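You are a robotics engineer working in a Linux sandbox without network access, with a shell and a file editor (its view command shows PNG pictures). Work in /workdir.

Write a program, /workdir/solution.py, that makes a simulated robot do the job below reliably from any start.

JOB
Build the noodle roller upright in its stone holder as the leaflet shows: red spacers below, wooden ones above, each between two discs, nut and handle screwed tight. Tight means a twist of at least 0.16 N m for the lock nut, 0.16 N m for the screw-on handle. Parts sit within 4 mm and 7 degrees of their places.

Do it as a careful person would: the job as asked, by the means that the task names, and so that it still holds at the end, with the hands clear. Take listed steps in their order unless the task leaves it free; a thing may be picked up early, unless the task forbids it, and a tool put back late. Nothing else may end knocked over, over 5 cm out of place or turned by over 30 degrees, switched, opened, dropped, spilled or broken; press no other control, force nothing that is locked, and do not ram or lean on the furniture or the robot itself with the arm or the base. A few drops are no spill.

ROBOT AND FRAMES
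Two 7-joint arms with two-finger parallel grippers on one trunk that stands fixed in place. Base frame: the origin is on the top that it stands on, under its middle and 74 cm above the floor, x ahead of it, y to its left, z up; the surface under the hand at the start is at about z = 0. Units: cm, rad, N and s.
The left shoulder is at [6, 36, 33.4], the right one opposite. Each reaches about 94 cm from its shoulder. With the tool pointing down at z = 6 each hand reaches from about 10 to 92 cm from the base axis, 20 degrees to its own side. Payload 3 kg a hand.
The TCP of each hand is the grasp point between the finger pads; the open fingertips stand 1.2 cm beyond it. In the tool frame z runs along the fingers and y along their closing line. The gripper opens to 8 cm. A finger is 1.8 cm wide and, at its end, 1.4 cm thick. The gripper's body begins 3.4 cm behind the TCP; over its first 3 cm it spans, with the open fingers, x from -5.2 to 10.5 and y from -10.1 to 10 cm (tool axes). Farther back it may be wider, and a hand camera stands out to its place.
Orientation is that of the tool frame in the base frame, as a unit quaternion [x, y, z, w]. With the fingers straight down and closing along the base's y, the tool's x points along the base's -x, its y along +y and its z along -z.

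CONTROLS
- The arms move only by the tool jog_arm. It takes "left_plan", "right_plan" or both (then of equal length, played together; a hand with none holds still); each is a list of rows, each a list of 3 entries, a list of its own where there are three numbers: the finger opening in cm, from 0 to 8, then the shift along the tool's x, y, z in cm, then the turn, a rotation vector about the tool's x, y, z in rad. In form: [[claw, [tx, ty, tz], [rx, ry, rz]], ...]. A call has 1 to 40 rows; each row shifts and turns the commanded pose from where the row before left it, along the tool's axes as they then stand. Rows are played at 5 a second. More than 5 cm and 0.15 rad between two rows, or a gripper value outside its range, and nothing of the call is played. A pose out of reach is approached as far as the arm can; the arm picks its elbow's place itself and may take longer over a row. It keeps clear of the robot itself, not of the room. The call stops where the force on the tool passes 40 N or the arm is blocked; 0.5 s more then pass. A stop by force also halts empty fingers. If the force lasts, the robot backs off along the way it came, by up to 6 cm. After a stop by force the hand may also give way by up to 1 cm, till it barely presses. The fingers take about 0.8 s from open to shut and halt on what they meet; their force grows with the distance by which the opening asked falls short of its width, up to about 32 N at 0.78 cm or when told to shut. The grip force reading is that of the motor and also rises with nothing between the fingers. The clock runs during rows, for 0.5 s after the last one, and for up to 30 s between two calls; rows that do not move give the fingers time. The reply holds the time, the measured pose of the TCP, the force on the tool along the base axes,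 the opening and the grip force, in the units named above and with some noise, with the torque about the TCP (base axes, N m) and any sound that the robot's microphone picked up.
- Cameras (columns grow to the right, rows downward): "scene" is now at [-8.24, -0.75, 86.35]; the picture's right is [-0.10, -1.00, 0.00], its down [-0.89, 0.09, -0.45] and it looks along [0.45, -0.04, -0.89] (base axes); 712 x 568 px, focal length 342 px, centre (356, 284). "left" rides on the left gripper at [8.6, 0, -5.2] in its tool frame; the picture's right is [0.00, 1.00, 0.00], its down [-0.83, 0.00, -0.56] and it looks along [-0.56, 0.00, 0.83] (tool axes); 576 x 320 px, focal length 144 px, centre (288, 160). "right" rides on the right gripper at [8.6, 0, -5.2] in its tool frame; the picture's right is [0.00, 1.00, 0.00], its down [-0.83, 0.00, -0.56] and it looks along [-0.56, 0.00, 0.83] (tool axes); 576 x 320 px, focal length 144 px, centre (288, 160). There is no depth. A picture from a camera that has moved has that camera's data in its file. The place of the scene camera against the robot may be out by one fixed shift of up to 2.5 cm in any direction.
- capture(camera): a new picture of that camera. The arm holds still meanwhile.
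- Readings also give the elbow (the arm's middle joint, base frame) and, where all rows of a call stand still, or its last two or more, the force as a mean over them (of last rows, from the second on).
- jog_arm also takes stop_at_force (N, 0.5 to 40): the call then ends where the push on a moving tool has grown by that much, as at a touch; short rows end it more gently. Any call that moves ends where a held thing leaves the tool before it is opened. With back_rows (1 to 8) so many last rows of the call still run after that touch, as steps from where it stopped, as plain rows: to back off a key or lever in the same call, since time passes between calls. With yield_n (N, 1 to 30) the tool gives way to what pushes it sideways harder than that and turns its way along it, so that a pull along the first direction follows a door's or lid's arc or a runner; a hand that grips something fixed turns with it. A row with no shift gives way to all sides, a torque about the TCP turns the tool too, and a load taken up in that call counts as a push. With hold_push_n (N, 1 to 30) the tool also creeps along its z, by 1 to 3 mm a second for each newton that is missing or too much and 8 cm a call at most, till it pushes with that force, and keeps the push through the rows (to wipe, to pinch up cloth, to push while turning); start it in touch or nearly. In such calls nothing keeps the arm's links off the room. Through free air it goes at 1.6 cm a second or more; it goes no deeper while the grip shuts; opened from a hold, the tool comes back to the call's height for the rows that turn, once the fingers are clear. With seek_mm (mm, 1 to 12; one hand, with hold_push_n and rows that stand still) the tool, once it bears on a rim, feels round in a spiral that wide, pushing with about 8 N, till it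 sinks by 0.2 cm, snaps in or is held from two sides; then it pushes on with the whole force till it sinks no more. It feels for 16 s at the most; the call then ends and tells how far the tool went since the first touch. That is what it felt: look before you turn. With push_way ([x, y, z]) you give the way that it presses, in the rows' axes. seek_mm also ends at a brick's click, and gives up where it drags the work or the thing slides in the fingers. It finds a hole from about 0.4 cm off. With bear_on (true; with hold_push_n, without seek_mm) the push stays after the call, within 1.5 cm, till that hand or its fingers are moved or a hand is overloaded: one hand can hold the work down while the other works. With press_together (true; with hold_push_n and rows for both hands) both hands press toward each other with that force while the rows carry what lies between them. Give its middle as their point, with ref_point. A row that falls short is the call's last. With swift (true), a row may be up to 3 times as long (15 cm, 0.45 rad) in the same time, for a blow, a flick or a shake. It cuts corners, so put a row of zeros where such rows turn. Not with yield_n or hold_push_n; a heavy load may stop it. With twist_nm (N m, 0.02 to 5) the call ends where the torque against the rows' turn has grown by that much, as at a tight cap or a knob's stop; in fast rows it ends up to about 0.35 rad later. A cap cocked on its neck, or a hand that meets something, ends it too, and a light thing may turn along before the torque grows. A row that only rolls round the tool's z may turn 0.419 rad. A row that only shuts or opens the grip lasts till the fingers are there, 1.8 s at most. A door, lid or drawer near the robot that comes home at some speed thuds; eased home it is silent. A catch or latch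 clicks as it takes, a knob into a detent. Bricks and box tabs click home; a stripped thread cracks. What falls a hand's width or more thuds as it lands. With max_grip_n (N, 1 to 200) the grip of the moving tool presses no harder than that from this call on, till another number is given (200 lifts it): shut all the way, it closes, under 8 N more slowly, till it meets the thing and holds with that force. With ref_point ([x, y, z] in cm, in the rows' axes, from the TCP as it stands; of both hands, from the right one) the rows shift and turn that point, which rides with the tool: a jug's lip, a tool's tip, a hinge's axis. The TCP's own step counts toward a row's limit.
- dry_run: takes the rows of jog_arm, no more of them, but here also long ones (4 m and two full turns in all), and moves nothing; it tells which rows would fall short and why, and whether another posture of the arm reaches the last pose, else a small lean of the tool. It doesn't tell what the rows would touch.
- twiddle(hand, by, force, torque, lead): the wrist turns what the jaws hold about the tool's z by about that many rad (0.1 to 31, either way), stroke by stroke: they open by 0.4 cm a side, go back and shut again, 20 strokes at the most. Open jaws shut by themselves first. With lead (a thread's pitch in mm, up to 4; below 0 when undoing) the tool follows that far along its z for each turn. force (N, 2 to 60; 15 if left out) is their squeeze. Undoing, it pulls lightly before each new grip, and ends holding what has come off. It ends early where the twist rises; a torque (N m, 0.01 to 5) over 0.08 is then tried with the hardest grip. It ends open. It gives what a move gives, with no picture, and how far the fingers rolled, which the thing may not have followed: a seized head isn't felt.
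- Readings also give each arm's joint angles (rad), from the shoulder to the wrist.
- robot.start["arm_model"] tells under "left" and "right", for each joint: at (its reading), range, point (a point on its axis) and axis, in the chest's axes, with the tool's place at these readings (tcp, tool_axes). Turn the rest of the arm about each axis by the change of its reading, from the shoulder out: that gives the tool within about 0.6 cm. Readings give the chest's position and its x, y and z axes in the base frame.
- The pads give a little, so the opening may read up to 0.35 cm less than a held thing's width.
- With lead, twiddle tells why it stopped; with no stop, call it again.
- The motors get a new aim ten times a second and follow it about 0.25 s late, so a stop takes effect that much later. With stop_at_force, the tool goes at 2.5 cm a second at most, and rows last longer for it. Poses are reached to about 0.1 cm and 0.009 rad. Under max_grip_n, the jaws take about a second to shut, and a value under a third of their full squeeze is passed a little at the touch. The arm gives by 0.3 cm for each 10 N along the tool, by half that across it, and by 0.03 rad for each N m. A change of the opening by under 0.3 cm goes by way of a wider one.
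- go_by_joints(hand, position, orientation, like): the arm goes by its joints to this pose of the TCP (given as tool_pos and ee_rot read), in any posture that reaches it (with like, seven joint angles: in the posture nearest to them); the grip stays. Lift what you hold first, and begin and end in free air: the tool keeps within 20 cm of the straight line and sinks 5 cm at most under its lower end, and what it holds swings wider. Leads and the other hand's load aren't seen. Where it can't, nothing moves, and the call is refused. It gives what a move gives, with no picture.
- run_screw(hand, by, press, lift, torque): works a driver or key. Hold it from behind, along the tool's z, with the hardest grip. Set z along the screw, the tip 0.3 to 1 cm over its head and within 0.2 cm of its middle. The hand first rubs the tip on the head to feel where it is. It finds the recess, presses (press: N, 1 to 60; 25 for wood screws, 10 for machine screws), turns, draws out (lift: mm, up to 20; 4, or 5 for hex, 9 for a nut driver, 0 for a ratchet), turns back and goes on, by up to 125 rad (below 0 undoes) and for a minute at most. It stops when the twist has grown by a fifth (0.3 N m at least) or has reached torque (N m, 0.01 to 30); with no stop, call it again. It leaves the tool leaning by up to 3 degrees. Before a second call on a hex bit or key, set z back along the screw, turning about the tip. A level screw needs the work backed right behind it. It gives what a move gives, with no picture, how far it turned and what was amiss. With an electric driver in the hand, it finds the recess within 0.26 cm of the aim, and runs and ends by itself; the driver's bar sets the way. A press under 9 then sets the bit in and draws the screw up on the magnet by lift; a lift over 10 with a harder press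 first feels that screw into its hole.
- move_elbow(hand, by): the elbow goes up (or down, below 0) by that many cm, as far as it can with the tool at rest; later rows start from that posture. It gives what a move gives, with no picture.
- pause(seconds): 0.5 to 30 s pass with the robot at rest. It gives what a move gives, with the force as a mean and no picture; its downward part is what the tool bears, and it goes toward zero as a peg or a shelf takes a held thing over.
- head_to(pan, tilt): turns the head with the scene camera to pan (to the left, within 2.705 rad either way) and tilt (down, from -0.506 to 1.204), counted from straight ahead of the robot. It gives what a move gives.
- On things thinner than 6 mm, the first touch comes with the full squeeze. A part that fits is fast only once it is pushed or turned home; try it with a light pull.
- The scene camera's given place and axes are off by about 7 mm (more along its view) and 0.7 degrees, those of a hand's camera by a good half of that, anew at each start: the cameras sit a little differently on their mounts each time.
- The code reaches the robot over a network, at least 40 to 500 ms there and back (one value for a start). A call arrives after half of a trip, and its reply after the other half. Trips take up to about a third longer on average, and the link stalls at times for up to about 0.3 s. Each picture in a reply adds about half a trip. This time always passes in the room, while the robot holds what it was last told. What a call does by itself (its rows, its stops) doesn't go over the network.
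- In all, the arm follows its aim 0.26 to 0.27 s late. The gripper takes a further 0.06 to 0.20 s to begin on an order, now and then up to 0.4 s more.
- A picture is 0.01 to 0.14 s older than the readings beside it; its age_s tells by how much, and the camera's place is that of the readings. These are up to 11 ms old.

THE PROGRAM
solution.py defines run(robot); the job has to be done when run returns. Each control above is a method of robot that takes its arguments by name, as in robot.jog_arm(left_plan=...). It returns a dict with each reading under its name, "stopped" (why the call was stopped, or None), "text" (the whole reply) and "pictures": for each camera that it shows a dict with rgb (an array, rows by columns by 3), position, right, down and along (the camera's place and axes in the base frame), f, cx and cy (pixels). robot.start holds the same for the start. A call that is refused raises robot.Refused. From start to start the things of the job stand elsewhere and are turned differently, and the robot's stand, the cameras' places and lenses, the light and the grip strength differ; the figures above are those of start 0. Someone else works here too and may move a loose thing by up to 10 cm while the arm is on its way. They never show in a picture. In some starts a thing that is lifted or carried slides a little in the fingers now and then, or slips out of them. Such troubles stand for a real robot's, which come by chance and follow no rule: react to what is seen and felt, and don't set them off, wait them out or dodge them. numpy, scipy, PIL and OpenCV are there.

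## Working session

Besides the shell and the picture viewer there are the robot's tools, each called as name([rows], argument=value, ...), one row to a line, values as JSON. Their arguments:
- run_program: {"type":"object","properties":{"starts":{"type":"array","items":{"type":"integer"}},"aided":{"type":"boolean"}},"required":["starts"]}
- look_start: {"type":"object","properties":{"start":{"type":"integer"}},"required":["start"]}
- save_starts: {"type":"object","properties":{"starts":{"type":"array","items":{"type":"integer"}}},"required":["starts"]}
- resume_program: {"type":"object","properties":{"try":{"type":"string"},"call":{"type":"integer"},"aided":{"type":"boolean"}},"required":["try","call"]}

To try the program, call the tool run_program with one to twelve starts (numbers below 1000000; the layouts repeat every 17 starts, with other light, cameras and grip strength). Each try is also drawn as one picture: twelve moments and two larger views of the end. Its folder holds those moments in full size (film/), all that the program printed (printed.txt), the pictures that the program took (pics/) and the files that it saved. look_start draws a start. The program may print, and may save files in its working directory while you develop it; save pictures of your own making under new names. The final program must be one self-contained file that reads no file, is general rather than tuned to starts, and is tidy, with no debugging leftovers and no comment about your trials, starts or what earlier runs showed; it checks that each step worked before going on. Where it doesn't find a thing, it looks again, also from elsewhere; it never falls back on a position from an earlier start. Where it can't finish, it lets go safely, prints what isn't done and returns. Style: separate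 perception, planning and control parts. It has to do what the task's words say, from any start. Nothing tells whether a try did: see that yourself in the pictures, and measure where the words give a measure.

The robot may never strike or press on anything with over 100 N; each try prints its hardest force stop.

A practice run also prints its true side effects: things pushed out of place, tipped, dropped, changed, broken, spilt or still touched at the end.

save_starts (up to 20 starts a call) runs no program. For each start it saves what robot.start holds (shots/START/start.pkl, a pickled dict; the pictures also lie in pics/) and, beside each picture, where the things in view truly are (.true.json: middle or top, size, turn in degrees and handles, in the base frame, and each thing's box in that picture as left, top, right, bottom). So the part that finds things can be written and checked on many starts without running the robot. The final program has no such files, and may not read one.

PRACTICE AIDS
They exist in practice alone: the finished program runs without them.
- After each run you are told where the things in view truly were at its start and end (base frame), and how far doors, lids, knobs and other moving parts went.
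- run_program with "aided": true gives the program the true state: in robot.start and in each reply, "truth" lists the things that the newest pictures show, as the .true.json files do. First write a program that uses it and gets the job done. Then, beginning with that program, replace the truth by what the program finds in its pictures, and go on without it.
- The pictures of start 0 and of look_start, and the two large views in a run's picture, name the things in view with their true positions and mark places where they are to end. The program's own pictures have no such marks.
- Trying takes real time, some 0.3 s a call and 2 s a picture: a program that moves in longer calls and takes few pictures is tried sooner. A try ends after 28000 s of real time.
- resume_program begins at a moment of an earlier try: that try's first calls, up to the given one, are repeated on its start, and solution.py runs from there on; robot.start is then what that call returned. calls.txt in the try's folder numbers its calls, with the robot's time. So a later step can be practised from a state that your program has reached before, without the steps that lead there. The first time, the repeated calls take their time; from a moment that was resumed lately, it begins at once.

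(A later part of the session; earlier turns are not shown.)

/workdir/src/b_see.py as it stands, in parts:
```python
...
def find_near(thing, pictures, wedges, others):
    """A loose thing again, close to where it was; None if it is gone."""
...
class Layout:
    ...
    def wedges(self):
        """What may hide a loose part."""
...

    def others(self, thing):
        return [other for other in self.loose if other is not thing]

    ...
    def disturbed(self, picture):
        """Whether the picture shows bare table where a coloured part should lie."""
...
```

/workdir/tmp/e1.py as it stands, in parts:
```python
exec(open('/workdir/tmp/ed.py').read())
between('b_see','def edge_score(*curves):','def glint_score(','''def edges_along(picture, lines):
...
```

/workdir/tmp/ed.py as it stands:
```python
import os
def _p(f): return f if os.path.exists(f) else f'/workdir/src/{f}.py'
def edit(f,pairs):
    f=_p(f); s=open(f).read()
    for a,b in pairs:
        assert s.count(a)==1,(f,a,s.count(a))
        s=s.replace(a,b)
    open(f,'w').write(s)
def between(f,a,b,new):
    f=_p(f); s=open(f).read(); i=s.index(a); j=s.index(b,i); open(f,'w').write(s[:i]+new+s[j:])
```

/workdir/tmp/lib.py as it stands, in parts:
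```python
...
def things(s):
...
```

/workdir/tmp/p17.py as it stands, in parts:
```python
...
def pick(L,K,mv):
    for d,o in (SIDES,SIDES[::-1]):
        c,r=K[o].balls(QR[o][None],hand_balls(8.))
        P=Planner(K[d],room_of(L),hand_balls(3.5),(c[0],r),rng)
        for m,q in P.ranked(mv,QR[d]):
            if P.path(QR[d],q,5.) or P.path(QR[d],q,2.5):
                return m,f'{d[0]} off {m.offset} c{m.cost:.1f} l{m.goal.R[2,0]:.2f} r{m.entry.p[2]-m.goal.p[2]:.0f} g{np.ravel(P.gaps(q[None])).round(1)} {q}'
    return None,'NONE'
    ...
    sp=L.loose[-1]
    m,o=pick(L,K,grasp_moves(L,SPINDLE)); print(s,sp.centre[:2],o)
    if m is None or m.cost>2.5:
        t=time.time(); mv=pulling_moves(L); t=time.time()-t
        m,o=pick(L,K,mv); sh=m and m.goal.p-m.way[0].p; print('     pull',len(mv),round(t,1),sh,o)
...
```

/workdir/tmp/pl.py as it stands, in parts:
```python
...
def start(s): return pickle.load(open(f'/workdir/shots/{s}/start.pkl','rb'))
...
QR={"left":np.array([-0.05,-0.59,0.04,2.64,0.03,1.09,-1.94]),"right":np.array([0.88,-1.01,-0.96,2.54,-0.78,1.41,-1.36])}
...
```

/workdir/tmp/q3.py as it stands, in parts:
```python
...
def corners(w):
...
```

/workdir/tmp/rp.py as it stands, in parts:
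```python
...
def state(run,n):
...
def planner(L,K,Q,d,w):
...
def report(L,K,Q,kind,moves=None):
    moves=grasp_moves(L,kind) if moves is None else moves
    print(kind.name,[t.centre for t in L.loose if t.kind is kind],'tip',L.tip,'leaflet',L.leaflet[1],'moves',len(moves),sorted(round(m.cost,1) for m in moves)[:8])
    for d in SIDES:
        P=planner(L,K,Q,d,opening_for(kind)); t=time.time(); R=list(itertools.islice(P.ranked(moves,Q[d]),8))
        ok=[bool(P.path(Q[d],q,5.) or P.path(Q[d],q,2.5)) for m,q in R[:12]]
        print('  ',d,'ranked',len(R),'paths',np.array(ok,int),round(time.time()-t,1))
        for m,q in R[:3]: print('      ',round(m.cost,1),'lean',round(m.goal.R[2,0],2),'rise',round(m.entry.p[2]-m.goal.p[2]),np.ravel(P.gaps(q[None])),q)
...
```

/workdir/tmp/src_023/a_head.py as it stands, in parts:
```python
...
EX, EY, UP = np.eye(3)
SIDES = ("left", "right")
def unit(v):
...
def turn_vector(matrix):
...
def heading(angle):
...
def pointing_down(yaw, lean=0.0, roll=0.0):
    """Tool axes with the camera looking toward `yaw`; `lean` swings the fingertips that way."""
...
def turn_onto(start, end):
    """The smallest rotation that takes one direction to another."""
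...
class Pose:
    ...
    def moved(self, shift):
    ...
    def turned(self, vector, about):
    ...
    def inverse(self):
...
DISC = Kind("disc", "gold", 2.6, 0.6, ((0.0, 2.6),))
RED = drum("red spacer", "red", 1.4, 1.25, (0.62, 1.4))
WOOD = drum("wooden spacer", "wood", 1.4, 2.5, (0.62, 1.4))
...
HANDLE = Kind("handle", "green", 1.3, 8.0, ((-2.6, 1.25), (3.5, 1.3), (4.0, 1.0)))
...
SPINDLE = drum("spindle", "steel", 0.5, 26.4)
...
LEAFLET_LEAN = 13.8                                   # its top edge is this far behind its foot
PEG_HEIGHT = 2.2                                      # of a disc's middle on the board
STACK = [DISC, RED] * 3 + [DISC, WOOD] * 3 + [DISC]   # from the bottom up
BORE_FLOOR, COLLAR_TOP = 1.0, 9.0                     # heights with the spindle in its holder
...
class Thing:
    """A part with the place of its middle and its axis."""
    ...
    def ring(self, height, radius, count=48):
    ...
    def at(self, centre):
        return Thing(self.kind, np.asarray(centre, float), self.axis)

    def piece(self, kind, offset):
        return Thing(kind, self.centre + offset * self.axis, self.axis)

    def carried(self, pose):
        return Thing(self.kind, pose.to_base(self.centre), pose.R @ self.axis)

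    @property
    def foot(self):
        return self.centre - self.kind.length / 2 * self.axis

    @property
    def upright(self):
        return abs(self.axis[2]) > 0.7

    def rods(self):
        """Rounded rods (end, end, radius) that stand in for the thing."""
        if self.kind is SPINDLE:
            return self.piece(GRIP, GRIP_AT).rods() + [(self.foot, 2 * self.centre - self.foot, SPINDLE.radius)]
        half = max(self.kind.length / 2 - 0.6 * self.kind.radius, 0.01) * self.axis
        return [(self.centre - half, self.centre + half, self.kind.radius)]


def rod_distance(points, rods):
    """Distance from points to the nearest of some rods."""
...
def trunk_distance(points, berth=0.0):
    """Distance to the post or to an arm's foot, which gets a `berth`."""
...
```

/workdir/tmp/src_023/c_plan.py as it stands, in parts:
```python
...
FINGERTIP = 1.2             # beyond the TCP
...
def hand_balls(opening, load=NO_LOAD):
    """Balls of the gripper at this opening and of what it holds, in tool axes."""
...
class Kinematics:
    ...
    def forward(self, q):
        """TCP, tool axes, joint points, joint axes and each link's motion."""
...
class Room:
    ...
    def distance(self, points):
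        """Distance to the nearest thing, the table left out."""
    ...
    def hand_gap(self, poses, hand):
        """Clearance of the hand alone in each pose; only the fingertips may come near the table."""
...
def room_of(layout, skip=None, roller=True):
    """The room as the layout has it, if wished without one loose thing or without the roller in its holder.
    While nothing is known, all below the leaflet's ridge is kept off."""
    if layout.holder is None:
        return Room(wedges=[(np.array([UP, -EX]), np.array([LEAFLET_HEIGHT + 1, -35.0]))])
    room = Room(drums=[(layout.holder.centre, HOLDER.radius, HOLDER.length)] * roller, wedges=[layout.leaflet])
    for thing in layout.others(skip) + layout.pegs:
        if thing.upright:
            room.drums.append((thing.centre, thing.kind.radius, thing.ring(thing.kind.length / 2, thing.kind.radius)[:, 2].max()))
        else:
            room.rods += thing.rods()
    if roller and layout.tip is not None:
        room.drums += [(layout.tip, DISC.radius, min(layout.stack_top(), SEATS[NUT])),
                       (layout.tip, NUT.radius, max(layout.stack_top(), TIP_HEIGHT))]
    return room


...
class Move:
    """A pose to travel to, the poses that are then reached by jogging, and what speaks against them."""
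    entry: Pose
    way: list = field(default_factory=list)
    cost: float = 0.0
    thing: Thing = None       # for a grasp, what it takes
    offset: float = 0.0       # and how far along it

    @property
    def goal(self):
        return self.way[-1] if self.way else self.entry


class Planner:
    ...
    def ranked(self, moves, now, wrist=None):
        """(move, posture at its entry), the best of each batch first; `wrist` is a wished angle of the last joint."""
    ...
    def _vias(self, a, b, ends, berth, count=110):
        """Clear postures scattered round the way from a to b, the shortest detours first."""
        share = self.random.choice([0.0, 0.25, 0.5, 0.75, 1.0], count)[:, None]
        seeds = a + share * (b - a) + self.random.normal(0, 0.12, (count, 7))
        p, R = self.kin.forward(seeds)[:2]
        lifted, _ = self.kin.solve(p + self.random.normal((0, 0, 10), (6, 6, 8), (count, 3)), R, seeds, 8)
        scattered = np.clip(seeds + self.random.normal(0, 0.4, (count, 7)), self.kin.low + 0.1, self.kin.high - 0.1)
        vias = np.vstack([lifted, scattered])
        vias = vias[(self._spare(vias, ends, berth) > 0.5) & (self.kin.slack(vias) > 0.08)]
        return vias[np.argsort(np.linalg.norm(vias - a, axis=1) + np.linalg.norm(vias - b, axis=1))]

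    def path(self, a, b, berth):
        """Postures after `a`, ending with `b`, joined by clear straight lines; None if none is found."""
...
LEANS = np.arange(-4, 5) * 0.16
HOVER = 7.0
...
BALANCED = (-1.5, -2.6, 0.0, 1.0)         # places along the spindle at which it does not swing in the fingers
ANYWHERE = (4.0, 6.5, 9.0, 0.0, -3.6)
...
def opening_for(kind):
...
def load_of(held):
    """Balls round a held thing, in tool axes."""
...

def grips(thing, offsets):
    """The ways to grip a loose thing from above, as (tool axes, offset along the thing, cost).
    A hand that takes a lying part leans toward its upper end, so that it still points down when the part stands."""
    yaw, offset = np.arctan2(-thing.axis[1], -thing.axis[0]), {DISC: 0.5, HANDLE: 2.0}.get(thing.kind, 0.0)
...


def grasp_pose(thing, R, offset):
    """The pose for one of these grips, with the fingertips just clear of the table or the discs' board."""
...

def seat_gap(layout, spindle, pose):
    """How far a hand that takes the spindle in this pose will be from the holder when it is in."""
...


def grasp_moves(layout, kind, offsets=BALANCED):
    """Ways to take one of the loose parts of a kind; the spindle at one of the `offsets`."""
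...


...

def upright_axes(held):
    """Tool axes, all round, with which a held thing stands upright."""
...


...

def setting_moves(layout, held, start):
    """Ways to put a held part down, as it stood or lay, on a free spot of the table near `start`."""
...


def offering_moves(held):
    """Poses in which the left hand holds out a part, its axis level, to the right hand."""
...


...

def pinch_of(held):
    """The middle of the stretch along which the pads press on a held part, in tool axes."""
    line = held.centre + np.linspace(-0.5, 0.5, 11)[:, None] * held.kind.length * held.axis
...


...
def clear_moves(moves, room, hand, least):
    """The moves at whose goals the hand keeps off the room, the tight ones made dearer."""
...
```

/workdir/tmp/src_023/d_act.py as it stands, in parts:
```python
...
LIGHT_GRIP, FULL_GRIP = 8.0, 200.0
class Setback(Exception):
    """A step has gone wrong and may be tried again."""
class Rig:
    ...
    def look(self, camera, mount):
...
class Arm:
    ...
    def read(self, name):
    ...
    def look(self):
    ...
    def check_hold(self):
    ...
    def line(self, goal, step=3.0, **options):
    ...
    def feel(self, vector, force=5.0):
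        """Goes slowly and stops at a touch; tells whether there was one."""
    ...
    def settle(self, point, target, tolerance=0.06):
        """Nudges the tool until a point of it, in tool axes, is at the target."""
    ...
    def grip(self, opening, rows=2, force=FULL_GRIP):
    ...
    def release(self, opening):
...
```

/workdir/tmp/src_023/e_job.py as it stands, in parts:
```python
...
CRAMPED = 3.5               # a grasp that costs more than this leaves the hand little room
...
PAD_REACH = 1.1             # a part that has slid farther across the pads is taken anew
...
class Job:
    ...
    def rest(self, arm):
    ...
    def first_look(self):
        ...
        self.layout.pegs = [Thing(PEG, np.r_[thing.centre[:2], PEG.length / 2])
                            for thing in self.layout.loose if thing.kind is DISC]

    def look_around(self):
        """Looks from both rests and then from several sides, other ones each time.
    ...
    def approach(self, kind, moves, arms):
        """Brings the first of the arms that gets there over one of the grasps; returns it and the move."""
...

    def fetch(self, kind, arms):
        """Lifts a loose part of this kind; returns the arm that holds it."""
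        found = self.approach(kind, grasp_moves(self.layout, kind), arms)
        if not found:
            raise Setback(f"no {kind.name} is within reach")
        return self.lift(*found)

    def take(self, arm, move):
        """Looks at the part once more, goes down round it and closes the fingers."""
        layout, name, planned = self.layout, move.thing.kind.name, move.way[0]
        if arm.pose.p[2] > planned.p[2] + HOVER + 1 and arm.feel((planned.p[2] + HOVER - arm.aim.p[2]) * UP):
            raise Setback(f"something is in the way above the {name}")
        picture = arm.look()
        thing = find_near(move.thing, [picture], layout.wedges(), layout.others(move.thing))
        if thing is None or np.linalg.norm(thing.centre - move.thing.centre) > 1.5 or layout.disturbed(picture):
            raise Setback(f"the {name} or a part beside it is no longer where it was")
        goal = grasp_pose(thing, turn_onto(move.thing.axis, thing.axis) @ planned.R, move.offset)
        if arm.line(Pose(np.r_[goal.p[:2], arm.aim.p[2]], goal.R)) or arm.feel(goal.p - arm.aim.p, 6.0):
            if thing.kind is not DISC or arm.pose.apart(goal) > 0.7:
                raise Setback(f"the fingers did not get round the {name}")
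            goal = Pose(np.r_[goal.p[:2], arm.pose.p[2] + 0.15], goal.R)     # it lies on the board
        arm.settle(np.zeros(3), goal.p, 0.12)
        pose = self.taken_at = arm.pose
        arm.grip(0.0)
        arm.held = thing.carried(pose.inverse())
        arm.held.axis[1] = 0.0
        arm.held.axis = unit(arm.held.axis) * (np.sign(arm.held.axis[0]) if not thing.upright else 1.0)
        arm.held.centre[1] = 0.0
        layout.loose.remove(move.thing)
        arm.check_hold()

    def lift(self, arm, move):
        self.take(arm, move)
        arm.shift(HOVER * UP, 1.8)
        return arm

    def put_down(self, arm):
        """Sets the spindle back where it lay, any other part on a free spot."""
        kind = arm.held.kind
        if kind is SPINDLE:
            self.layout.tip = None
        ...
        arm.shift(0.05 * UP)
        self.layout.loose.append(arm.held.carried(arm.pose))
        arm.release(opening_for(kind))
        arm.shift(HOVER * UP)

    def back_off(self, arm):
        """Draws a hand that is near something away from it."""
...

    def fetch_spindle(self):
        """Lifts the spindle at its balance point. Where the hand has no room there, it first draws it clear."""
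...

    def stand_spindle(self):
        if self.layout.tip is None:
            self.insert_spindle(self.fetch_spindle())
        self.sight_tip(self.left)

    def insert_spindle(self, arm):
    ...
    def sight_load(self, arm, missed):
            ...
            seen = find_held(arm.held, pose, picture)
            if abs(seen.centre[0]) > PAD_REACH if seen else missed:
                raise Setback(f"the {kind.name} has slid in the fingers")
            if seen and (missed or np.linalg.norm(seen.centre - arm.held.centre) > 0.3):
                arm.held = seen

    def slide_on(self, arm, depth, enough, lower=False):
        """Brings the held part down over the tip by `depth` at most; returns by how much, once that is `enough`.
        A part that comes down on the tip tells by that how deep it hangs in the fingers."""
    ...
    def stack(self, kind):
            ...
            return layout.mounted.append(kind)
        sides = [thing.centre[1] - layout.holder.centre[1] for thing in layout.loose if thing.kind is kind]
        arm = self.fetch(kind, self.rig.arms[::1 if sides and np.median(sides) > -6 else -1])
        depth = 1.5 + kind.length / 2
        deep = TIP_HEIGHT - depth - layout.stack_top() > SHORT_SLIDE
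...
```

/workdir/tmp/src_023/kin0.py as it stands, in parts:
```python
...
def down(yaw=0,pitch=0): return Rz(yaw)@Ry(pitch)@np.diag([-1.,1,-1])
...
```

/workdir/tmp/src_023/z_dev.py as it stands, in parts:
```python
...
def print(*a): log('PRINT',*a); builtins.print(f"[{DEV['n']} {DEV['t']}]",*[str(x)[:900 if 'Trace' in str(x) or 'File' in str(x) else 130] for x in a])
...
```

```bash
cd /workdir; cat > tmp/e2.py <<'E'
exec(open('/workdir/tmp/ed.py').read())
edit('a_head',[('''PEG_HEIGHT = 2.2                                      # of a disc's middle on the board
''','''PEG_HEIGHT = 2.2                                      # of a disc's middle on its peg
BOARD_HEIGHT, BOARD_MARGIN = 1.0, 3.3                 # the board reaches this far round each peg
''')])
edit('c_plan',[
('''            room.drums.append((thing.centre, thing.kind.radius, thing.ring(thing.kind.length / 2, thing.kind.radius)[:, 2].max()))
''','''            top = thing.ring(thing.kind.length / 2, thing.kind.radius)[:, 2].max()
            room.drums.append((thing.centre, thing.kind.radius, top))
'''),
('''    if roller and layout.tip is not None:
''','''    if skip and skip.kind is not DISC:
        room.drums += [(peg.centre, BOARD_MARGIN, BOARD_HEIGHT) for peg in layout.pegs]
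    if roller and layout.tip is not None:
'''),
('''    """The room as the layout has it, if wished without one loose thing or without the roller in its holder.
    While nothing is known, all below the leaflet's ridge is kept off."""''',
'''    """The room as the layout has it, if wished without the roller in its holder or for fingers that take
    the part `skip`. While nothing is known, all below the leaflet's ridge is kept off."""'''),
('''    thing: Thing = None       # for a grasp, what it takes
    offset: float = 0.0       # and how far along it
''','''    thing: Thing = None       # for a grasp, what it takes
'''),
('''        return vias[np.argsort(np.linalg.norm(vias - a, axis=1) + np.linalg.norm(vias - b, axis=1))]
''','''        by_joints = np.linalg.norm(vias[:, None] - (a, b), axis=-1).sum(1)
        by_hand = np.linalg.norm(self.kin.forward(vias)[0][:, None] - ends[0], axis=-1).sum(1)
        return vias[np.argsort(by_joints + 0.05 * by_hand)]
'''),
])
between('c_plan','def grips(thing, offsets):','def seat_gap(','''def grasp_pose(thing, yaw, lean, offset=0.0, aside=0.0):
    """The pose that grips a thing at `offset` along it, `aside` from the pads' middle. The fingertips
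    stay just clear of the table, except at a disc, which is so thin that they have to go right down."""
    R, leaning = pointing_down(yaw, lean), 0.5 * abs(np.sin(lean))
    point = thing.centre + offset * thing.axis + aside * heading(yaw) + (leaning if thing.upright else 0.2) * UP
    lowest = FINGERTIP + leaning + (-0.3 if thing.kind is DISC else 0.2)
    return Pose(np.r_[point[:2], max(point[2], lowest)], R)


def yaw_along(thing):
    """The yaw at which the camera looks along a thing toward its foot."""
    return np.arctan2(-thing.axis[1], -thing.axis[0])


def grips_along(thing, offsets):
    return [(grasp_pose(thing, yaw_along(thing), lean, offset), 3 * abs(lean) + 0.2 * rank)
            for rank, offset in enumerate(offsets) for lean in LEANS[2:-2]]


def lifting_grips(thing):
    """The poses from above in which a loose thing can be carried to its place, each with its cost.
    A hand that takes a lying part leans toward its upper end, so that it still points down when the part stands."""
    yaw, offset = yaw_along(thing), {DISC: 0.5, HANDLE: 2.0}.get(thing.kind, 0.0)
    if thing.kind is SPINDLE:
        return grips_along(thing, BALANCED)
    if not thing.upright:
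        yaws = [yaw] if thing.kind is HANDLE else [yaw, yaw + np.pi]
        return [(grasp_pose(thing, angle, lean, offset), 3 * abs(lean - 0.4)) for angle in yaws for lean in LEANS[5:]]
    if thing.level:
        yaws = [(angle, 0.0) for angle in YAWS]
    else:       # askew: the fingers have to meet its level diameter
        yaws = [(yaw + flip + swing, 8 * abs(swing)) for flip in (0, np.pi) for swing in (0, -0.15, 0.15, -0.3, 0.3)]
    return [(grasp_pose(thing, angle, lean, offset), cost + 5 * abs(lean)) for angle, cost in yaws for lean in LEANS]


def pulling_grips(thing):
    """The poses in which a lying thing is held just well enough to be drawn along, each with its cost."""
    if thing.kind in (SPINDLE, HANDLE):
        return grips_along(thing, ANYWHERE if thing.kind is SPINDLE else (0.0, 2.5, -2.0))
    return [(grasp_pose(thing, yaw, lean, aside=aside), 2 * abs(lean) + abs(aside))
            for yaw in YAWS for lean in LEANS[::2] for aside in (0, -0.6, 0.6)]


''')
between('c_plan','def grasp_moves(','def upright_axes(','''def grasp_moves(layout, things, grips=lifting_grips):
    """Ways to take one of some loose things."""
    moves, whole_room = [], room_of(layout)
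    for thing in things:
        room, hand = room_of(layout, thing), hand_balls(opening_for(thing.kind))
        poses, costs = zip(*grips(thing))
        gaps = np.min([room.hand_gap([pose.moved(rise * UP) for pose in poses], hand) for rise in (0, 2, 4)], 0)
        if grips is lifting_grips and thing.kind is SPINDLE:
            gaps = np.minimum(gaps, [seat_gap(layout, thing, pose) for pose in poses])
        if grips is lifting_grips and not thing.upright:
            gaps -= 0.6                 # it could be drawn clear instead
        for rise, least, extra in ((HOVER, 3.0, 0.0), (2 * HOVER, 1.5, 0.6), (HOVER, 0.5, 2.0)):
            aloft = whole_room.hand_gap([pose.moved(rise * UP) for pose in poses], hand)
            moves += [Move(pose.moved(rise * UP), [pose], cost + extra + 3 * max(1.2 - gap, 0), thing)
                      for pose, cost, gap, above in zip(poses, costs, gaps, aloft) if gap > -0.1 and above > least]
    return moves


def roomy_shifts(layout, thing):
    """Clear shifts over the table that give a hand room at a lying thing, as (cost, shift), the best first."""
    room, balls, shifts = room_of(layout, thing), load_of(thing), []
    for shift in (length * heading(yaw) for length in (3, 6, 9, 13) for yaw in YAWS[::2]):
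        swept, there = balls[:, :3] + np.linspace(0, 1, 7)[:, None, None] * shift, thing.at(thing.centre + shift)
        gaps = (np.minimum(room.distance(swept), trunk_distance(swept, 1.0)) - balls[:, 3]).min(1)
        if gaps.min() > min(gaps[0] - 0.1, 2.0) and swept[-1, :, 0].min() > 8:
            costs = [move.cost for move in grasp_moves(replace(layout, loose=layout.others(thing) + [there]), [there])]
            shifts += [(np.mean(sorted(costs)[:4]) + 0.08 * np.linalg.norm(shift), shift)] if costs else []
    return sorted(shifts, key=lambda entry: entry[0])


def pulling_moves(layout, things):
    """Ways to draw one of those things that lie to where there is room to lift it."""
    moves = []
    for thing in (thing for thing in things if not thing.upright):
        room, hand = room_of(layout, thing), hand_balls(opening_for(thing.kind))
        grasps = sorted(grasp_moves(layout, [thing], pulling_grips), key=lambda move: move.cost)[:75]
        for cost, shift in roomy_shifts(layout, thing)[:6]:
            moves += [replace(move, way=[move.goal, move.goal.moved(shift)], cost=move.cost + cost) for move in grasps
                      if room.hand_gap([move.goal.moved(k / 6 * shift) for k in range(1, 7)], hand).min() > 0.5]
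    return moves


''')
between('c_plan','def setting_moves(','def offering_moves(','''def free_spots(layout, held):
    """Where a held part's middle can come to rest, as (place, cost): on the emptiest stretch
    of the table, or for a disc rather on a bare peg."""
    height = held.kind.length / 2 if held.upright else held.kind.radius
    spots = np.mgrid[18:48:3.0, -15:36:3.0, 0:1].reshape(3, -1).T
    spots = spots[rod_distance(spots, [rod for peg in layout.pegs for rod in peg.rods()]) > 10]
    spots = spots[np.argsort(-np.minimum(room_of(layout).distance(spots), trunk_distance(spots, 4.0)))[:20]]
    rods = [rod for thing in layout.loose for rod in thing.rods()]
    pegs = [peg for peg in layout.pegs if held.kind is DISC and rod_distance(peg.centre, rods) > DISC.radius]
    return [(np.r_[peg.centre[:2], PEG_HEIGHT], 0.0) for peg in pegs] + [(spot + height * UP, 6.0) for spot in spots]


def setting_moves(layout, held, start):
    """Ways to put a held part down, as it stood or lay, on a free spot near `start`."""
    axes = upright_axes(held) if held.upright else [pointing_down(yaw) for yaw in YAWS]
    poses = [(Pose(spot - R @ held.centre, R), cost) for spot, cost in free_spots(layout, held) for R in axes[::2]]
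    moves = [Move(pose.moved(HOVER * UP), [pose], cost + 0.03 * np.linalg.norm(pose.p - start)) for pose, cost in poses]
    return clear_moves(moves, room_of(layout), hand_balls(opening_for(held.kind)), 0.0)


''')
edit('a_head',[('''    def rods(self):
''','''    @property
    def level(self):
        return self.axis[2] > 0.998

    def rods(self):
''')])
edit('b_see',[('''    def others(self, thing):
''','''    def parts(self, kind):
        return [thing for thing in self.loose if thing.kind is kind]

    def others(self, thing):
''')])
between('e_job','    def fetch(self, kind, arms):','    def put_down(','''    def fetch(self, kind, arms):
        """Lifts a loose part of this kind; returns the arm that holds it.
        A part that lies where the hand has little room is first drawn clear."""
        layout = self.layout
        for _ in range(3):
            roomy = [move for move in grasp_moves(layout, layout.parts(kind)) if move.cost < CRAMPED]
            if found := self.approach(kind, roomy, arms):
                return self.lift(*found)
            if not (found := self.approach(kind, pulling_moves(layout, layout.parts(kind)), arms)):
                break
            self.draw_clear(*found)
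        if found := self.approach(kind, grasp_moves(layout, layout.parts(kind)), arms):
            return self.lift(*found)
        raise Setback(f"no {kind.name} is within reach")

    def surround(self, arm, move):
        """Looks at the part once more and goes down round it; returns it as it was seen."""
        layout, name, planned = self.layout, move.thing.kind.name, move.way[0]
        if arm.pose.p[2] > planned.p[2] + HOVER + 1 and arm.feel((planned.p[2] + HOVER - arm.aim.p[2]) * UP):
            raise Setback(f"something is in the way above the {name}")
        picture = arm.look()
        thing = find_near(move.thing, [picture], layout.wedges(), layout.others(move.thing))
        if thing is None or np.linalg.norm(thing.centre - move.thing.centre) > 1.5 or layout.disturbed(picture):
            raise Setback(f"the {name} or a part beside it is no longer where it was")
        swing = turn_vector(turn_onto(move.thing.axis, thing.axis))
        goal = planned.moved(thing.centre - move.thing.centre).turned(swing, thing.centre)
        if arm.line(Pose(np.r_[goal.p[:2], arm.aim.p[2]], goal.R)) or arm.feel(goal.p - arm.aim.p, 6.0):
            if arm.pose.p[2] - FINGERTIP > thing.centre[2] - (0.0 if thing.upright else 0.4):
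                raise Setback(f"the fingers did not get round the {name}")
            goal = Pose(np.r_[goal.p[:2], arm.pose.p[2]], goal.R)        # they stand on the table or the board
        arm.settle(np.zeros(3), goal.p, 0.12)
        return thing

    def lift(self, arm, move):
        thing = self.surround(arm, move)
        self.taken_at = arm.pose
        arm.grip(0.0)
        arm.held = squared(thing.carried(self.taken_at.inverse()), not thing.upright)
        self.layout.loose.remove(move.thing)
        arm.check_hold()
        arm.shift(HOVER * UP, 1.8)
        return arm

    def draw_clear(self, arm, move):
        thing = self.surround(arm, move)
        arm.grip(0.0, 3, LIGHT_GRIP)
        arm.shift(move.goal.p - move.way[0].p + 0.2 * UP, 0.5, stop_at_force=8.0)
        arm.feel(-0.2 * UP)
        arm.release(opening_for(thing.kind))
        arm.shift(HOVER * UP)
        self.look_around()

''')
between('e_job','    def fetch_spindle(self):','    def stand_spindle(','')
edit('e_job',[('self.insert_spindle(self.fetch_spindle())','self.insert_spindle(self.fetch(SPINDLE, self.rig.arms))'),
('''        self.layout.loose.append(arm.held.carried(arm.pose))
        arm.release(opening_for(kind))
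        arm.shift(HOVER * UP)

    def back_off''','''        self.layout.loose.append(arm.held.carried(move.goal))
        arm.release(opening_for(kind))
        arm.shift(HOVER * UP)

    def back_off'''),
('''                            for thing in self.layout.loose if thing.kind is DISC]''','''                            for thing in self.layout.parts(DISC)]'''),
('''            if abs(seen.centre[0]) > PAD_REACH if seen else missed:
                raise Setback(f"the {kind.name} has slid in the fingers")
            if seen and (missed or np.linalg.norm(seen.centre - arm.held.centre) > 0.3):
                arm.held = seen
''','''            if seen and (missed or np.linalg.norm(seen.centre - arm.held.centre) > 0.3):
                arm.held = seen
            if abs(seen.centre[0]) > PAD_REACH if seen else missed:
                raise Setback(f"the {kind.name} has slid in the fingers")
'''),
('''        sides = [thing.centre[1] - layout.holder.centre[1] for thing in layout.loose if thing.kind is kind]
        arm = self.fetch(kind, self.rig.arms[::1 if sides and np.median(sides) > -6 else -1])
''','''        sides = [thing.centre[1] - layout.holder.centre[1] for thing in layout.parts(kind)]
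        arms = self.rig.arms[::1 if sides and np.median(sides) > -6 else -1]
        arm = self.fetch(kind, arms)
        taken = arm.held.carried(self.taken_at)
        if kind is DISC and not (taken.level and taken.centre[2] > PEG_HEIGHT - 0.2):
            self.put_down(arm)          # on a peg the fingers get a deeper hold of it
            self.rest(arm)
            arm = self.fetch(kind, arms)
'''),
])
edit('c_plan',[('''def pinch_of(held):
''','''def squared(held, lying):
    """A part, in tool axes, as the closing pads set it; of a lying one, the end toward the camera is to be the top."""
    axis = unit(held.axis * (1, 0, 1))
    return Thing(held.kind, held.centre * (1, 0, 1), -axis if lying and axis[0] < 0 else axis)


def pinch_of(held):
''')])
edit('tmp/rp.py' if False else '/workdir/tmp/rp.py',[('grasp_moves(L,kind) if','grasp_moves(L,L.parts(kind)) if')])
E
python3 tmp/e2.py; cd tmp; sed -i 's/grasp_moves(L,SPINDLE)/grasp_moves(L,L.parts(SPINDLE))/g; s/pulling_moves(L)/pulling_moves(L,L.parts(SPINDLE))/; s/ off {m.offset}//' p17.py; time python3 p17.py | cut -c1-110
```

```text
0 [20.4 18. ] l c0.9 l-0.16 r7 g[6.1 6.7] [ 0.66  0.24  0.51  2.68  2.58 -0.43 -0.22]
1 [22.9 20.6] l c0.5 l-0.16 r7 g[6.1 7.6] [ 0.28  0.25  0.67  2.71  2.58 -0.44  0.02]
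2 [14.7  0.4] NONE
     pull 22 0.8 [0. 6. 0.] l c3.5 l0.31 r14 g[9.7 8. ] [ 0.54  0.01  0.44  2.62 -2.47 -0.37 -1.43]
     then l c0.9 l0.16 r7 g[6.1 5.3] [ 1.35  0.21 -0.32  2.62 -2.45 -0.27 -1.42]
3 [18.1  7. ] l c1.4 l-0.31 r7 g[6.2 5. ] [-0.56  1.28  1.44  2.66 -1.26  1.42 -2.12]
4 [14.6  6. ] NONE
     pull 130 0.6 [ 5.2 -3.   0. ] l c1.5 l0.00 r7 g[6.5 4.9] [-0.16  0.56  1.22  2.62 -1.09  0.6  -2.25]
     then l c0.5 l-0.16 r7 g[6.1 5.1] [-0.51  1.04  1.43  2.68 -1.29  1.13 -2.23]
5 [17.1 11.2] l c0.9 l0.16 r7 g[6.1 6.5] [ 0.97  0.17 -0.13  2.7  -2.47 -0.28 -1.88]
6 [24.  19.5] l c1.1 l0.16 r7 g[6.2 9.1] [ 0.4   0.11  0.03  2.78 -2.46 -0.22 -1.74]
7 [12.4  4.1] l c5.5 l0.31 r14 g[9.2 5.4] [ 0.65 -0.06  0.44  2.67 -2.46 -0.32 -1.2 ]
     pull 90 1.1 [7.79 4.5  0.  ] l c2.6 l0.16 r7 g[5.7 5.4] [ 1.42  0.16 -0.33  2.68 -2.47 -0.22 -1.23]
     then l c0.5 l-0.16 r7 g[6.1 8.4] [ 1.26 -0.06 -0.21  2.95 -0.28  0.39 -3.5 ]
8 [26.3 22.4] l c2.1 l0.16 r7 g[6.2 7.8] [ 0.27  0.13  0.02  2.76 -2.49 -0.25 -1.92]
9 [16.9 19.9] l c3.1 l-0.16 r7 g[6.2 5.8] [ 0.64  0.21  0.62  2.74  2.64 -0.42  0.01]
     pull 270 1.1 [ 0. -3.  0.] l c1.5 l0.16 r7 g[6.4 7.8] [ 0.7   0.08  0.12  2.82 -2.46 -0.18 -1.58]
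     then l c0.5 l-0.16 r7 g[6.1 6.4] [ 0.6   0.23  0.66  2.73  2.61 -0.43  0.04]
10 [14.7  8.7] l c1.0 l-0.31 r7 g[6.1 3.2] [-0.51  1.29  1.49  2.79 -1.38  1.54 -2.58]
11 [13.1 11.2] l c4.6 l0.31 r7 g[6.2 2.4] [-0.27  0.29  1.09  2.83 -2.46 -0.06 -1.84]
     pull 86 0.9 [3. 0. 0.] l c2.7 l0.16 r14 g[8. 5.] [ 0.74 -0.16  0.19  2.8  -2.75 -0.45 -1.37]
     then l c0.9 l0.16 r7 g[6.1 6.4] [ 0.89  0.15 -0.    2.72 -2.53 -0.24 -1.66]
12 [23.4 15.9] l c0.9 l0.16 r7 g[6.1 9.4] [ 0.57  0.14 -0.02  2.73 -2.5  -0.24 -1.65]
13 [16.2  6.6] l c5.0 l-0.31 r14 g[13.   8.1] [-0.52  1.28  1.66  2.64 -1.09  1.56 -2.23]
     pull 250 0.9 [3. 0. 0.] l c1.4 l0.00 r7 g[6.5 5.4] [-0.41  1.28  1.42  2.58 -1.54  1.24 -2.17]
     then l c1.1 l-0.16 r7 g[6.2 5.3] [-0.59  1.27  1.45  2.7  -1.42  1.35 -2.26]
14 [16.   6.9] l c4.9 l-0.16 r14 g[12.5  2. ] [-0.77  1.15  1.78  2.87 -1.14  1.33 -2.39]
     pull 246 1.2 [2.6 1.5 0. ] l c2.4 l-0.16 r14 g[13.3  8.3] [-0.37  1.13  1.61  2.52 -1.16  1.35 -2.38]
     then l c1.0 l-0.31 r7 g[6.1 4.7] [-0.59  1.09  1.47  2.74 -1.23  1.33 -2.43]
15 [15.5  9.6] l c1.0 l0.16 r7 g[6.1 5. ] [ 1.1   0.18 -0.17  2.67 -2.47 -0.29 -1.83]
16 [17.9 17.7] l c3.1 l-0.16 r7 g[6.2 5.5] [ 0.9   0.21  0.42  2.7   2.62 -0.41 -0.29]
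     pull 174 1.0 [ 0. -3.  0.] l c1.5 l0.16 r7 g[6.4 4.8] [ 0.92  0.13 -0.03  2.76 -2.46 -0.25 -1.87]
     then l c0.4 l0.00 r7 g[6.1 6.6] [ 0.42  0.22  0.79  2.69  2.65 -0.33 -0.44]
real	0m22.859s
user	0m22.310s
sys	0m0.466s
```

```bash
cd /workdir; python3 - <<'E'
exec(open('/workdir/tmp/ed.py').read())
edit('e_job',[('        arm.grip(0.0, 3, LIGHT_GRIP)\n        arm.shift(move.goal','        arm.grip(0.0)\n        arm.shift(move.goal')])
E
cd tmp; cat > r7.py <<'E'
from rp import *
def pick(L,K,mv,kind):
    for d in SIDES:
        P=planner(L,K,QR,d,opening_for(kind))
        for m,q in P.ranked(mv,QR[d]):
            if P.path(QR[d],q,5.) or P.path(QR[d],q,2.5): return m
def feas(L,K,t):
    mv=grasp_moves(L,[t]); m=pick(L,K,[m for m in mv if m.cost<3.5],t.kind)
    if m: return f'lift {m.cost:.1f}'
    m=pick(L,K,pulling_moves(L,[t]),t.kind)
    if m: return f'pull {m.cost:.1f} {(m.goal.p-m.way[0].p)[:2]}'
    m=pick(L,K,mv,t.kind)
    return f'tight {m.cost:.1f}' if m else 'NONE'
if __name__=='__main__':
  L,K,Q=state('023_start9',262); t=Thing(RED,np.array([45.3,4.3,1.4]),heading(np.radians(155))); L.loose=[x for x in L.loose if x.kind is not RED]+[t]; print(feas(L,K,t))
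  R=np.random.default_rng(0)
  for run,n in (('023_start9',262),('023_start13',224)):
    L,K,Q=state(run,n); base=list(L.loose); C=corners(L.leaflet)
    for where in ('leaflet','holder','board'):
      for k in range(6):
        kind=(RED,WOOD)[k%2]; axis=heading(R.uniform(0,np.pi))
        if where=='leaflet': tgt=C[0]+R.uniform(.1,.9)*(C[1]-C[0]); way=-EX
        elif where=='holder': tgt=L.holder.centre*(1,1,0); way=heading(R.uniform(0,6.28))
        else: tgt=L.pegs[R.integers(7)].centre*(1,1,0); way=heading(R.uniform(1.5,4.7))
        L.loose=base; t=Thing(kind,tgt+1.4*UP,axis); room=room_of(L,t)
        while room.distance(np.vstack([t.ring(h*kind.length/2,1.4,16) for h in (-1,1)])).min()<0.02 or room.distance(t.centre[None])[0]<1: t.centre=t.centre+.1*way
        L.loose=base+[t]; t0=time.time(); print(run,where,kind.name,t.centre[:2],round(np.degrees(np.arctan2(axis[1],axis[0]))),feas(L,K,t),round(time.time()-t0,1),flush=True)
E
python3 r7.py
```

```text
pull 6.2 [-2.6  1.5]Traceback (most recent call last):
  File "/workdir/tmp/r7.py", line 18, in <module>
    L,K,Q=state(run,n); base=list(L.loose); C=corners(L.leaflet)
                                              ^^^^^^^
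NameError: name 'corners' is not defined
```

```bash
cd /workdir/tmp; sed -i 's/^from rp import \*/from q10 import */' r7.py; python3 r7.py
```

```text
pull 6.2 [-2.6  1.5]
023_start9 leaflet red spacer [43.05  2.42] 115 pull 3.6 [-6.  0.] 0.8
023_start9 leaflet wooden spacer [45.43 10.93] 7 pull 4.5 [-1.5  2.6] 0.6
023_start9 leaflet red spacer [ 45.53 -19.18] 146 NONE 0.3
023_start9 leaflet wooden spacer [ 45.19 -13.03] 109 NONE 0.3
023_start9 leaflet red spacer [ 45.42 -19.93] 98 NONE 0.3
023_start9 leaflet wooden spacer [45.34 11.39] 147 pull 9.0 [-1.5 -2.6] 0.5
023_start9 holder red spacer [38.31 -7.12] 154 NONE 0.2
023_start9 holder wooden spacer [34.8  -1.98] 131 NONE 0.3
023_start9 holder red spacer [ 24.69 -10.38] 155 pull 4.7 [-5.2 -3. ] 1.1
023_start9 holder wooden spacer [25.19 -5.26] 54 pull 5.6 [-4.5  -7.79] 0.6
023_start9 holder red spacer [36.43 -3.66] 5 NONE 0.3
023_start9 holder wooden spacer [ 26.99 -14.48] 121 pull 7.1 [-11.26   6.5 ] 0.9
023_start9 board red spacer [ 38.27 -49.46] 111 pull 2.1 [ 1.5 -2.6] 2.3
023_start9 board wooden spacer [ 24.43 -50.8 ] 177 pull 2.0 [-1.5 -2.6] 1.6
023_start9 board red spacer [ 34.29 -35.38] 117 NONE 0.1
023_start9 board wooden spacer [ 25.14 -40.53] 24 pull 7.3 [-2.6 -1.5] 1.2
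023_start9 board red spacer [ 24.09 -47.72] 95 NONE 1.4
023_start9 board wooden spacer [ 27.75 -52.61] 160 pull 1.1 [ 3.  -5.2] 2.0
023_start13 leaflet red spacer [ 49.26 -32.09] 64 NONE 0.3
023_start13 leaflet wooden spacer [ 48.96 -32.84] 58 pull 9.5 [-5.2  3. ] 0.6
023_start13 leaflet red spacer [ 50.01 -26.09] 61 NONE 0.3
023_start13 leaflet wooden spacer [ 50.4 -20.6] 160 NONE 0.3
023_start13 leaflet red spacer [ 51.29 -15.83] 112 NONE 0.3
023_start13 leaflet wooden spacer [ 48.06 -39.27] 150 pull 7.9 [-2.6  1.5] 0.4
023_start13 holder red spacer [ 41.66 -23.41] 43 NONE 0.3
023_start13 holder wooden spacer [ 32.8  -12.07] 11 pull 6.4 [ 0. 13.] 0.5
023_start13 holder red spacer [ 29.85 -16.23] 27 pull 7.4 [-3.  -5.2] 0.4
023_start13 holder wooden spacer [ 37.52 -10.97] 143 pull 3.9 [-3.   5.2] 1.0
023_start13 holder red spacer [ 30.75 -14.4 ] 9 pull 6.1 [-7.79 -4.5 ] 0.5
023_start13 holder wooden spacer [ 42.41 -14.69] 36 pull 7.9 [-3.   5.2] 0.5
023_start13 board red spacer [ 29.73 -60.99] 104 pull 1.9 [ 0. -6.] 2.3
023_start13 board wooden spacer [ 33.13 -64.75] 36 pull 0.7 [-1.5 -2.6] 2.4
023_start13 board red spacer [ 34.77 -39.86] 66 NONE 0.1
023_start13 board wooden spacer [ 27.31 -42.31] 167 NONE 1.3
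023_start13 board red spacer [ 26.48 -34.04] 172 pull 2.9 [-4.5   7.79] 1.5
023_start13 board wooden spacer [ 32.59 -64.59] 112 pull 0.7 [-1.5 -2.6] 2.3
```

```bash
cd /workdir; cat > tmp/e3.py <<'E'
exec(open('/workdir/tmp/ed.py').read())
between('c_plan','def roomy_shifts(','def upright_axes(','''def roomy_shifts(layout, thing, rise):
    """Clear shifts, `rise` over the table, that give a hand room at a lying thing, as (cost, shift), the best first."""
    room, balls, shifts = room_of(layout, thing), load_of(thing), []
    for shift in (length * heading(yaw) for length in (3, 6, 9, 13, 18) for yaw in YAWS[::2]):
        swept = balls[:, :3] + np.linspace(0, 1, 9)[:, None, None] * shift + rise
        gaps = (np.minimum(room.distance(swept), trunk_distance(swept, 1.0)) - balls[:, 3]).min(1)
        if gaps.min() > min(gaps[0] - 0.1, 1.0) and swept[-1, :, 0].min() > 8 and swept[-1, :, 1].min() > -56:
            there = thing.at(thing.centre + shift)
            costs = [move.cost for move in grasp_moves(replace(layout, loose=layout.others(thing) + [there]), [there])]
            shifts += [(np.mean(sorted(costs)[:4]) + 0.08 * np.linalg.norm(shift), shift)] if costs else []
    return sorted(shifts, key=lambda entry: entry[0])


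def pulling_moves(layout, things):
    """Ways to bring one of those things that lie to where there is room to lift it properly:
    a long one is drawn over the table, a spacer is carried just over the discs."""
    moves = []
    for thing in (thing for thing in things if not thing.upright):
        room, hand = room_of(layout, thing), hand_balls(opening_for(thing.kind))
        rise = (0.2 if thing.kind in (SPINDLE, HANDLE) else 3.5) * UP
        grasps = sorted(grasp_moves(layout, [thing], pulling_grips), key=lambda move: move.cost)[:45]
        for cost, shift in roomy_shifts(layout, thing, rise)[:10]:
            for move in grasps:
                way = [move.goal.moved(step) for step in (0 * UP, rise, rise + shift, shift)]
                if room.hand_gap([way[1].moved(k / 6 * shift) for k in range(1, 7)] + way[3:], hand).min() > 0.3:
                    moves.append(replace(move, way=way, cost=move.cost + cost))
    return moves


''')
edit('e_job',[('''        arm.shift(move.goal.p - move.way[0].p + 0.2 * UP, 0.5, stop_at_force=8.0)
        arm.feel(-0.2 * UP)
''','''        for start, end in zip(move.way, move.way[1:]):
            arm.feel(end.p - start.p, 8.0)
''')])
E
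python3 tmp/e3.py; cd tmp; sed -i "s/if m else 'NONE'/if m else f'NONE grasps {len(grasp_moves(L,[t],pulling_grips))} pulls {len(pulling_moves(L,[t]))}'/" r7.py;  python3 r7.py
```

```text
pull 4.9 [-2.6  1.5]
023_start9 leaflet red spacer [43.05  2.42] 115 pull 3.2 [-6.  0.] 1.6
023_start9 leaflet wooden spacer [45.43 10.93] 7 pull 4.3 [-9.  0.] 1.7
023_start9 leaflet red spacer [ 45.53 -19.18] 146 pull 8.0 [  0. -18.] 1.6
023_start9 leaflet wooden spacer [ 45.19 -13.03] 109 NONE grasps 5 pulls 0 0.8
023_start9 leaflet red spacer [ 45.42 -19.93] 98 NONE grasps 21 pulls 0 1.0
023_start9 leaflet wooden spacer [45.34 11.39] 147 pull 3.2 [-13.   0.] 2.1
023_start9 holder red spacer [38.31 -7.12] 154 NONE grasps 0 pulls 0 0.7
023_start9 holder wooden spacer [34.8  -1.98] 131 pull 4.6 [-6.5  11.26] 1.6
023_start9 holder red spacer [ 24.69 -10.38] 155 pull 4.7 [-5.2 -3. ] 1.9
023_start9 holder wooden spacer [25.19 -5.26] 54 pull 5.4 [ 0. 13.] 1.6
023_start9 holder red spacer [36.43 -3.66] 5 pull 7.1 [ 0. 13.] 0.6
023_start9 holder wooden spacer [ 26.99 -14.48] 121 pull 5.7 [-11.26   6.5 ] 1.9
023_start9 board red spacer [ 38.27 -49.46] 111 pull 2.1 [ 1.5 -2.6] 3.3
023_start9 board wooden spacer [ 24.43 -50.8 ] 177 pull 1.7 [-1.5  2.6] 2.0
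023_start9 board red spacer [ 34.29 -35.38] 117 pull 6.9 [15.59 -9.  ] 2.0
023_start9 board wooden spacer [ 25.14 -40.53] 24 pull 7.8 [0. 9.] 3.0
023_start9 board red spacer [ 24.09 -47.72] 95 NONE grasps 168 pulls 291 2.7
023_start9 board wooden spacer [ 27.75 -52.61] 160 pull 1.1 [ 5.2 -3. ] 2.3
023_start13 leaflet red spacer [ 49.26 -32.09] 64 NONE grasps 27 pulls 0 0.8
023_start13 leaflet wooden spacer [ 48.96 -32.84] 58 pull 9.5 [-5.2  3. ] 0.8
023_start13 leaflet red spacer [ 50.01 -26.09] 61 NONE grasps 10 pulls 0 0.7
023_start13 leaflet wooden spacer [ 50.4 -20.6] 160 NONE grasps 0 pulls 0 0.7
023_start13 leaflet red spacer [ 51.29 -15.83] 112 NONE grasps 5 pulls 0 0.7
023_start13 leaflet wooden spacer [ 48.06 -39.27] 150 pull 7.3 [-1.5  2.6] 0.9
023_start13 holder red spacer [ 41.66 -23.41] 43 NONE grasps 7 pulls 0 0.7
023_start13 holder wooden spacer [ 32.8  -12.07] 11 pull 4.4 [-6.5  11.26] 1.5
023_start13 holder red spacer [ 29.85 -16.23] 27 pull 4.3 [-7.79  4.5 ] 1.3
023_start13 holder wooden spacer [ 37.52 -10.97] 143 pull 3.9 [-3.   5.2] 1.4
023_start13 holder red spacer [ 30.75 -14.4 ] 9 pull 4.6 [-9.  0.] 1.5
023_start13 holder wooden spacer [ 42.41 -14.69] 36 pull 6.8 [-4.5   7.79] 0.9
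023_start13 board red spacer [ 29.73 -60.99] 104 pull 2.3 [-6.5  11.26] 1.6
023_start13 board wooden spacer [ 33.13 -64.75] 36 pull 2.9 [-6.5  11.26] 1.4
023_start13 board red spacer [ 34.77 -39.86] 66 pull 6.7 [ -9.   -15.59] 0.8
023_start13 board wooden spacer [ 27.31 -42.31] 167 NONE grasps 152 pulls 327 3.8
023_start13 board red spacer [ 26.48 -34.04] 172 pull 2.9 [-4.5   7.79] 2.6
023_start13 board wooden spacer [ 32.59 -64.59] 112 pull 3.5 [-15.59   9.  ] 1.5
```

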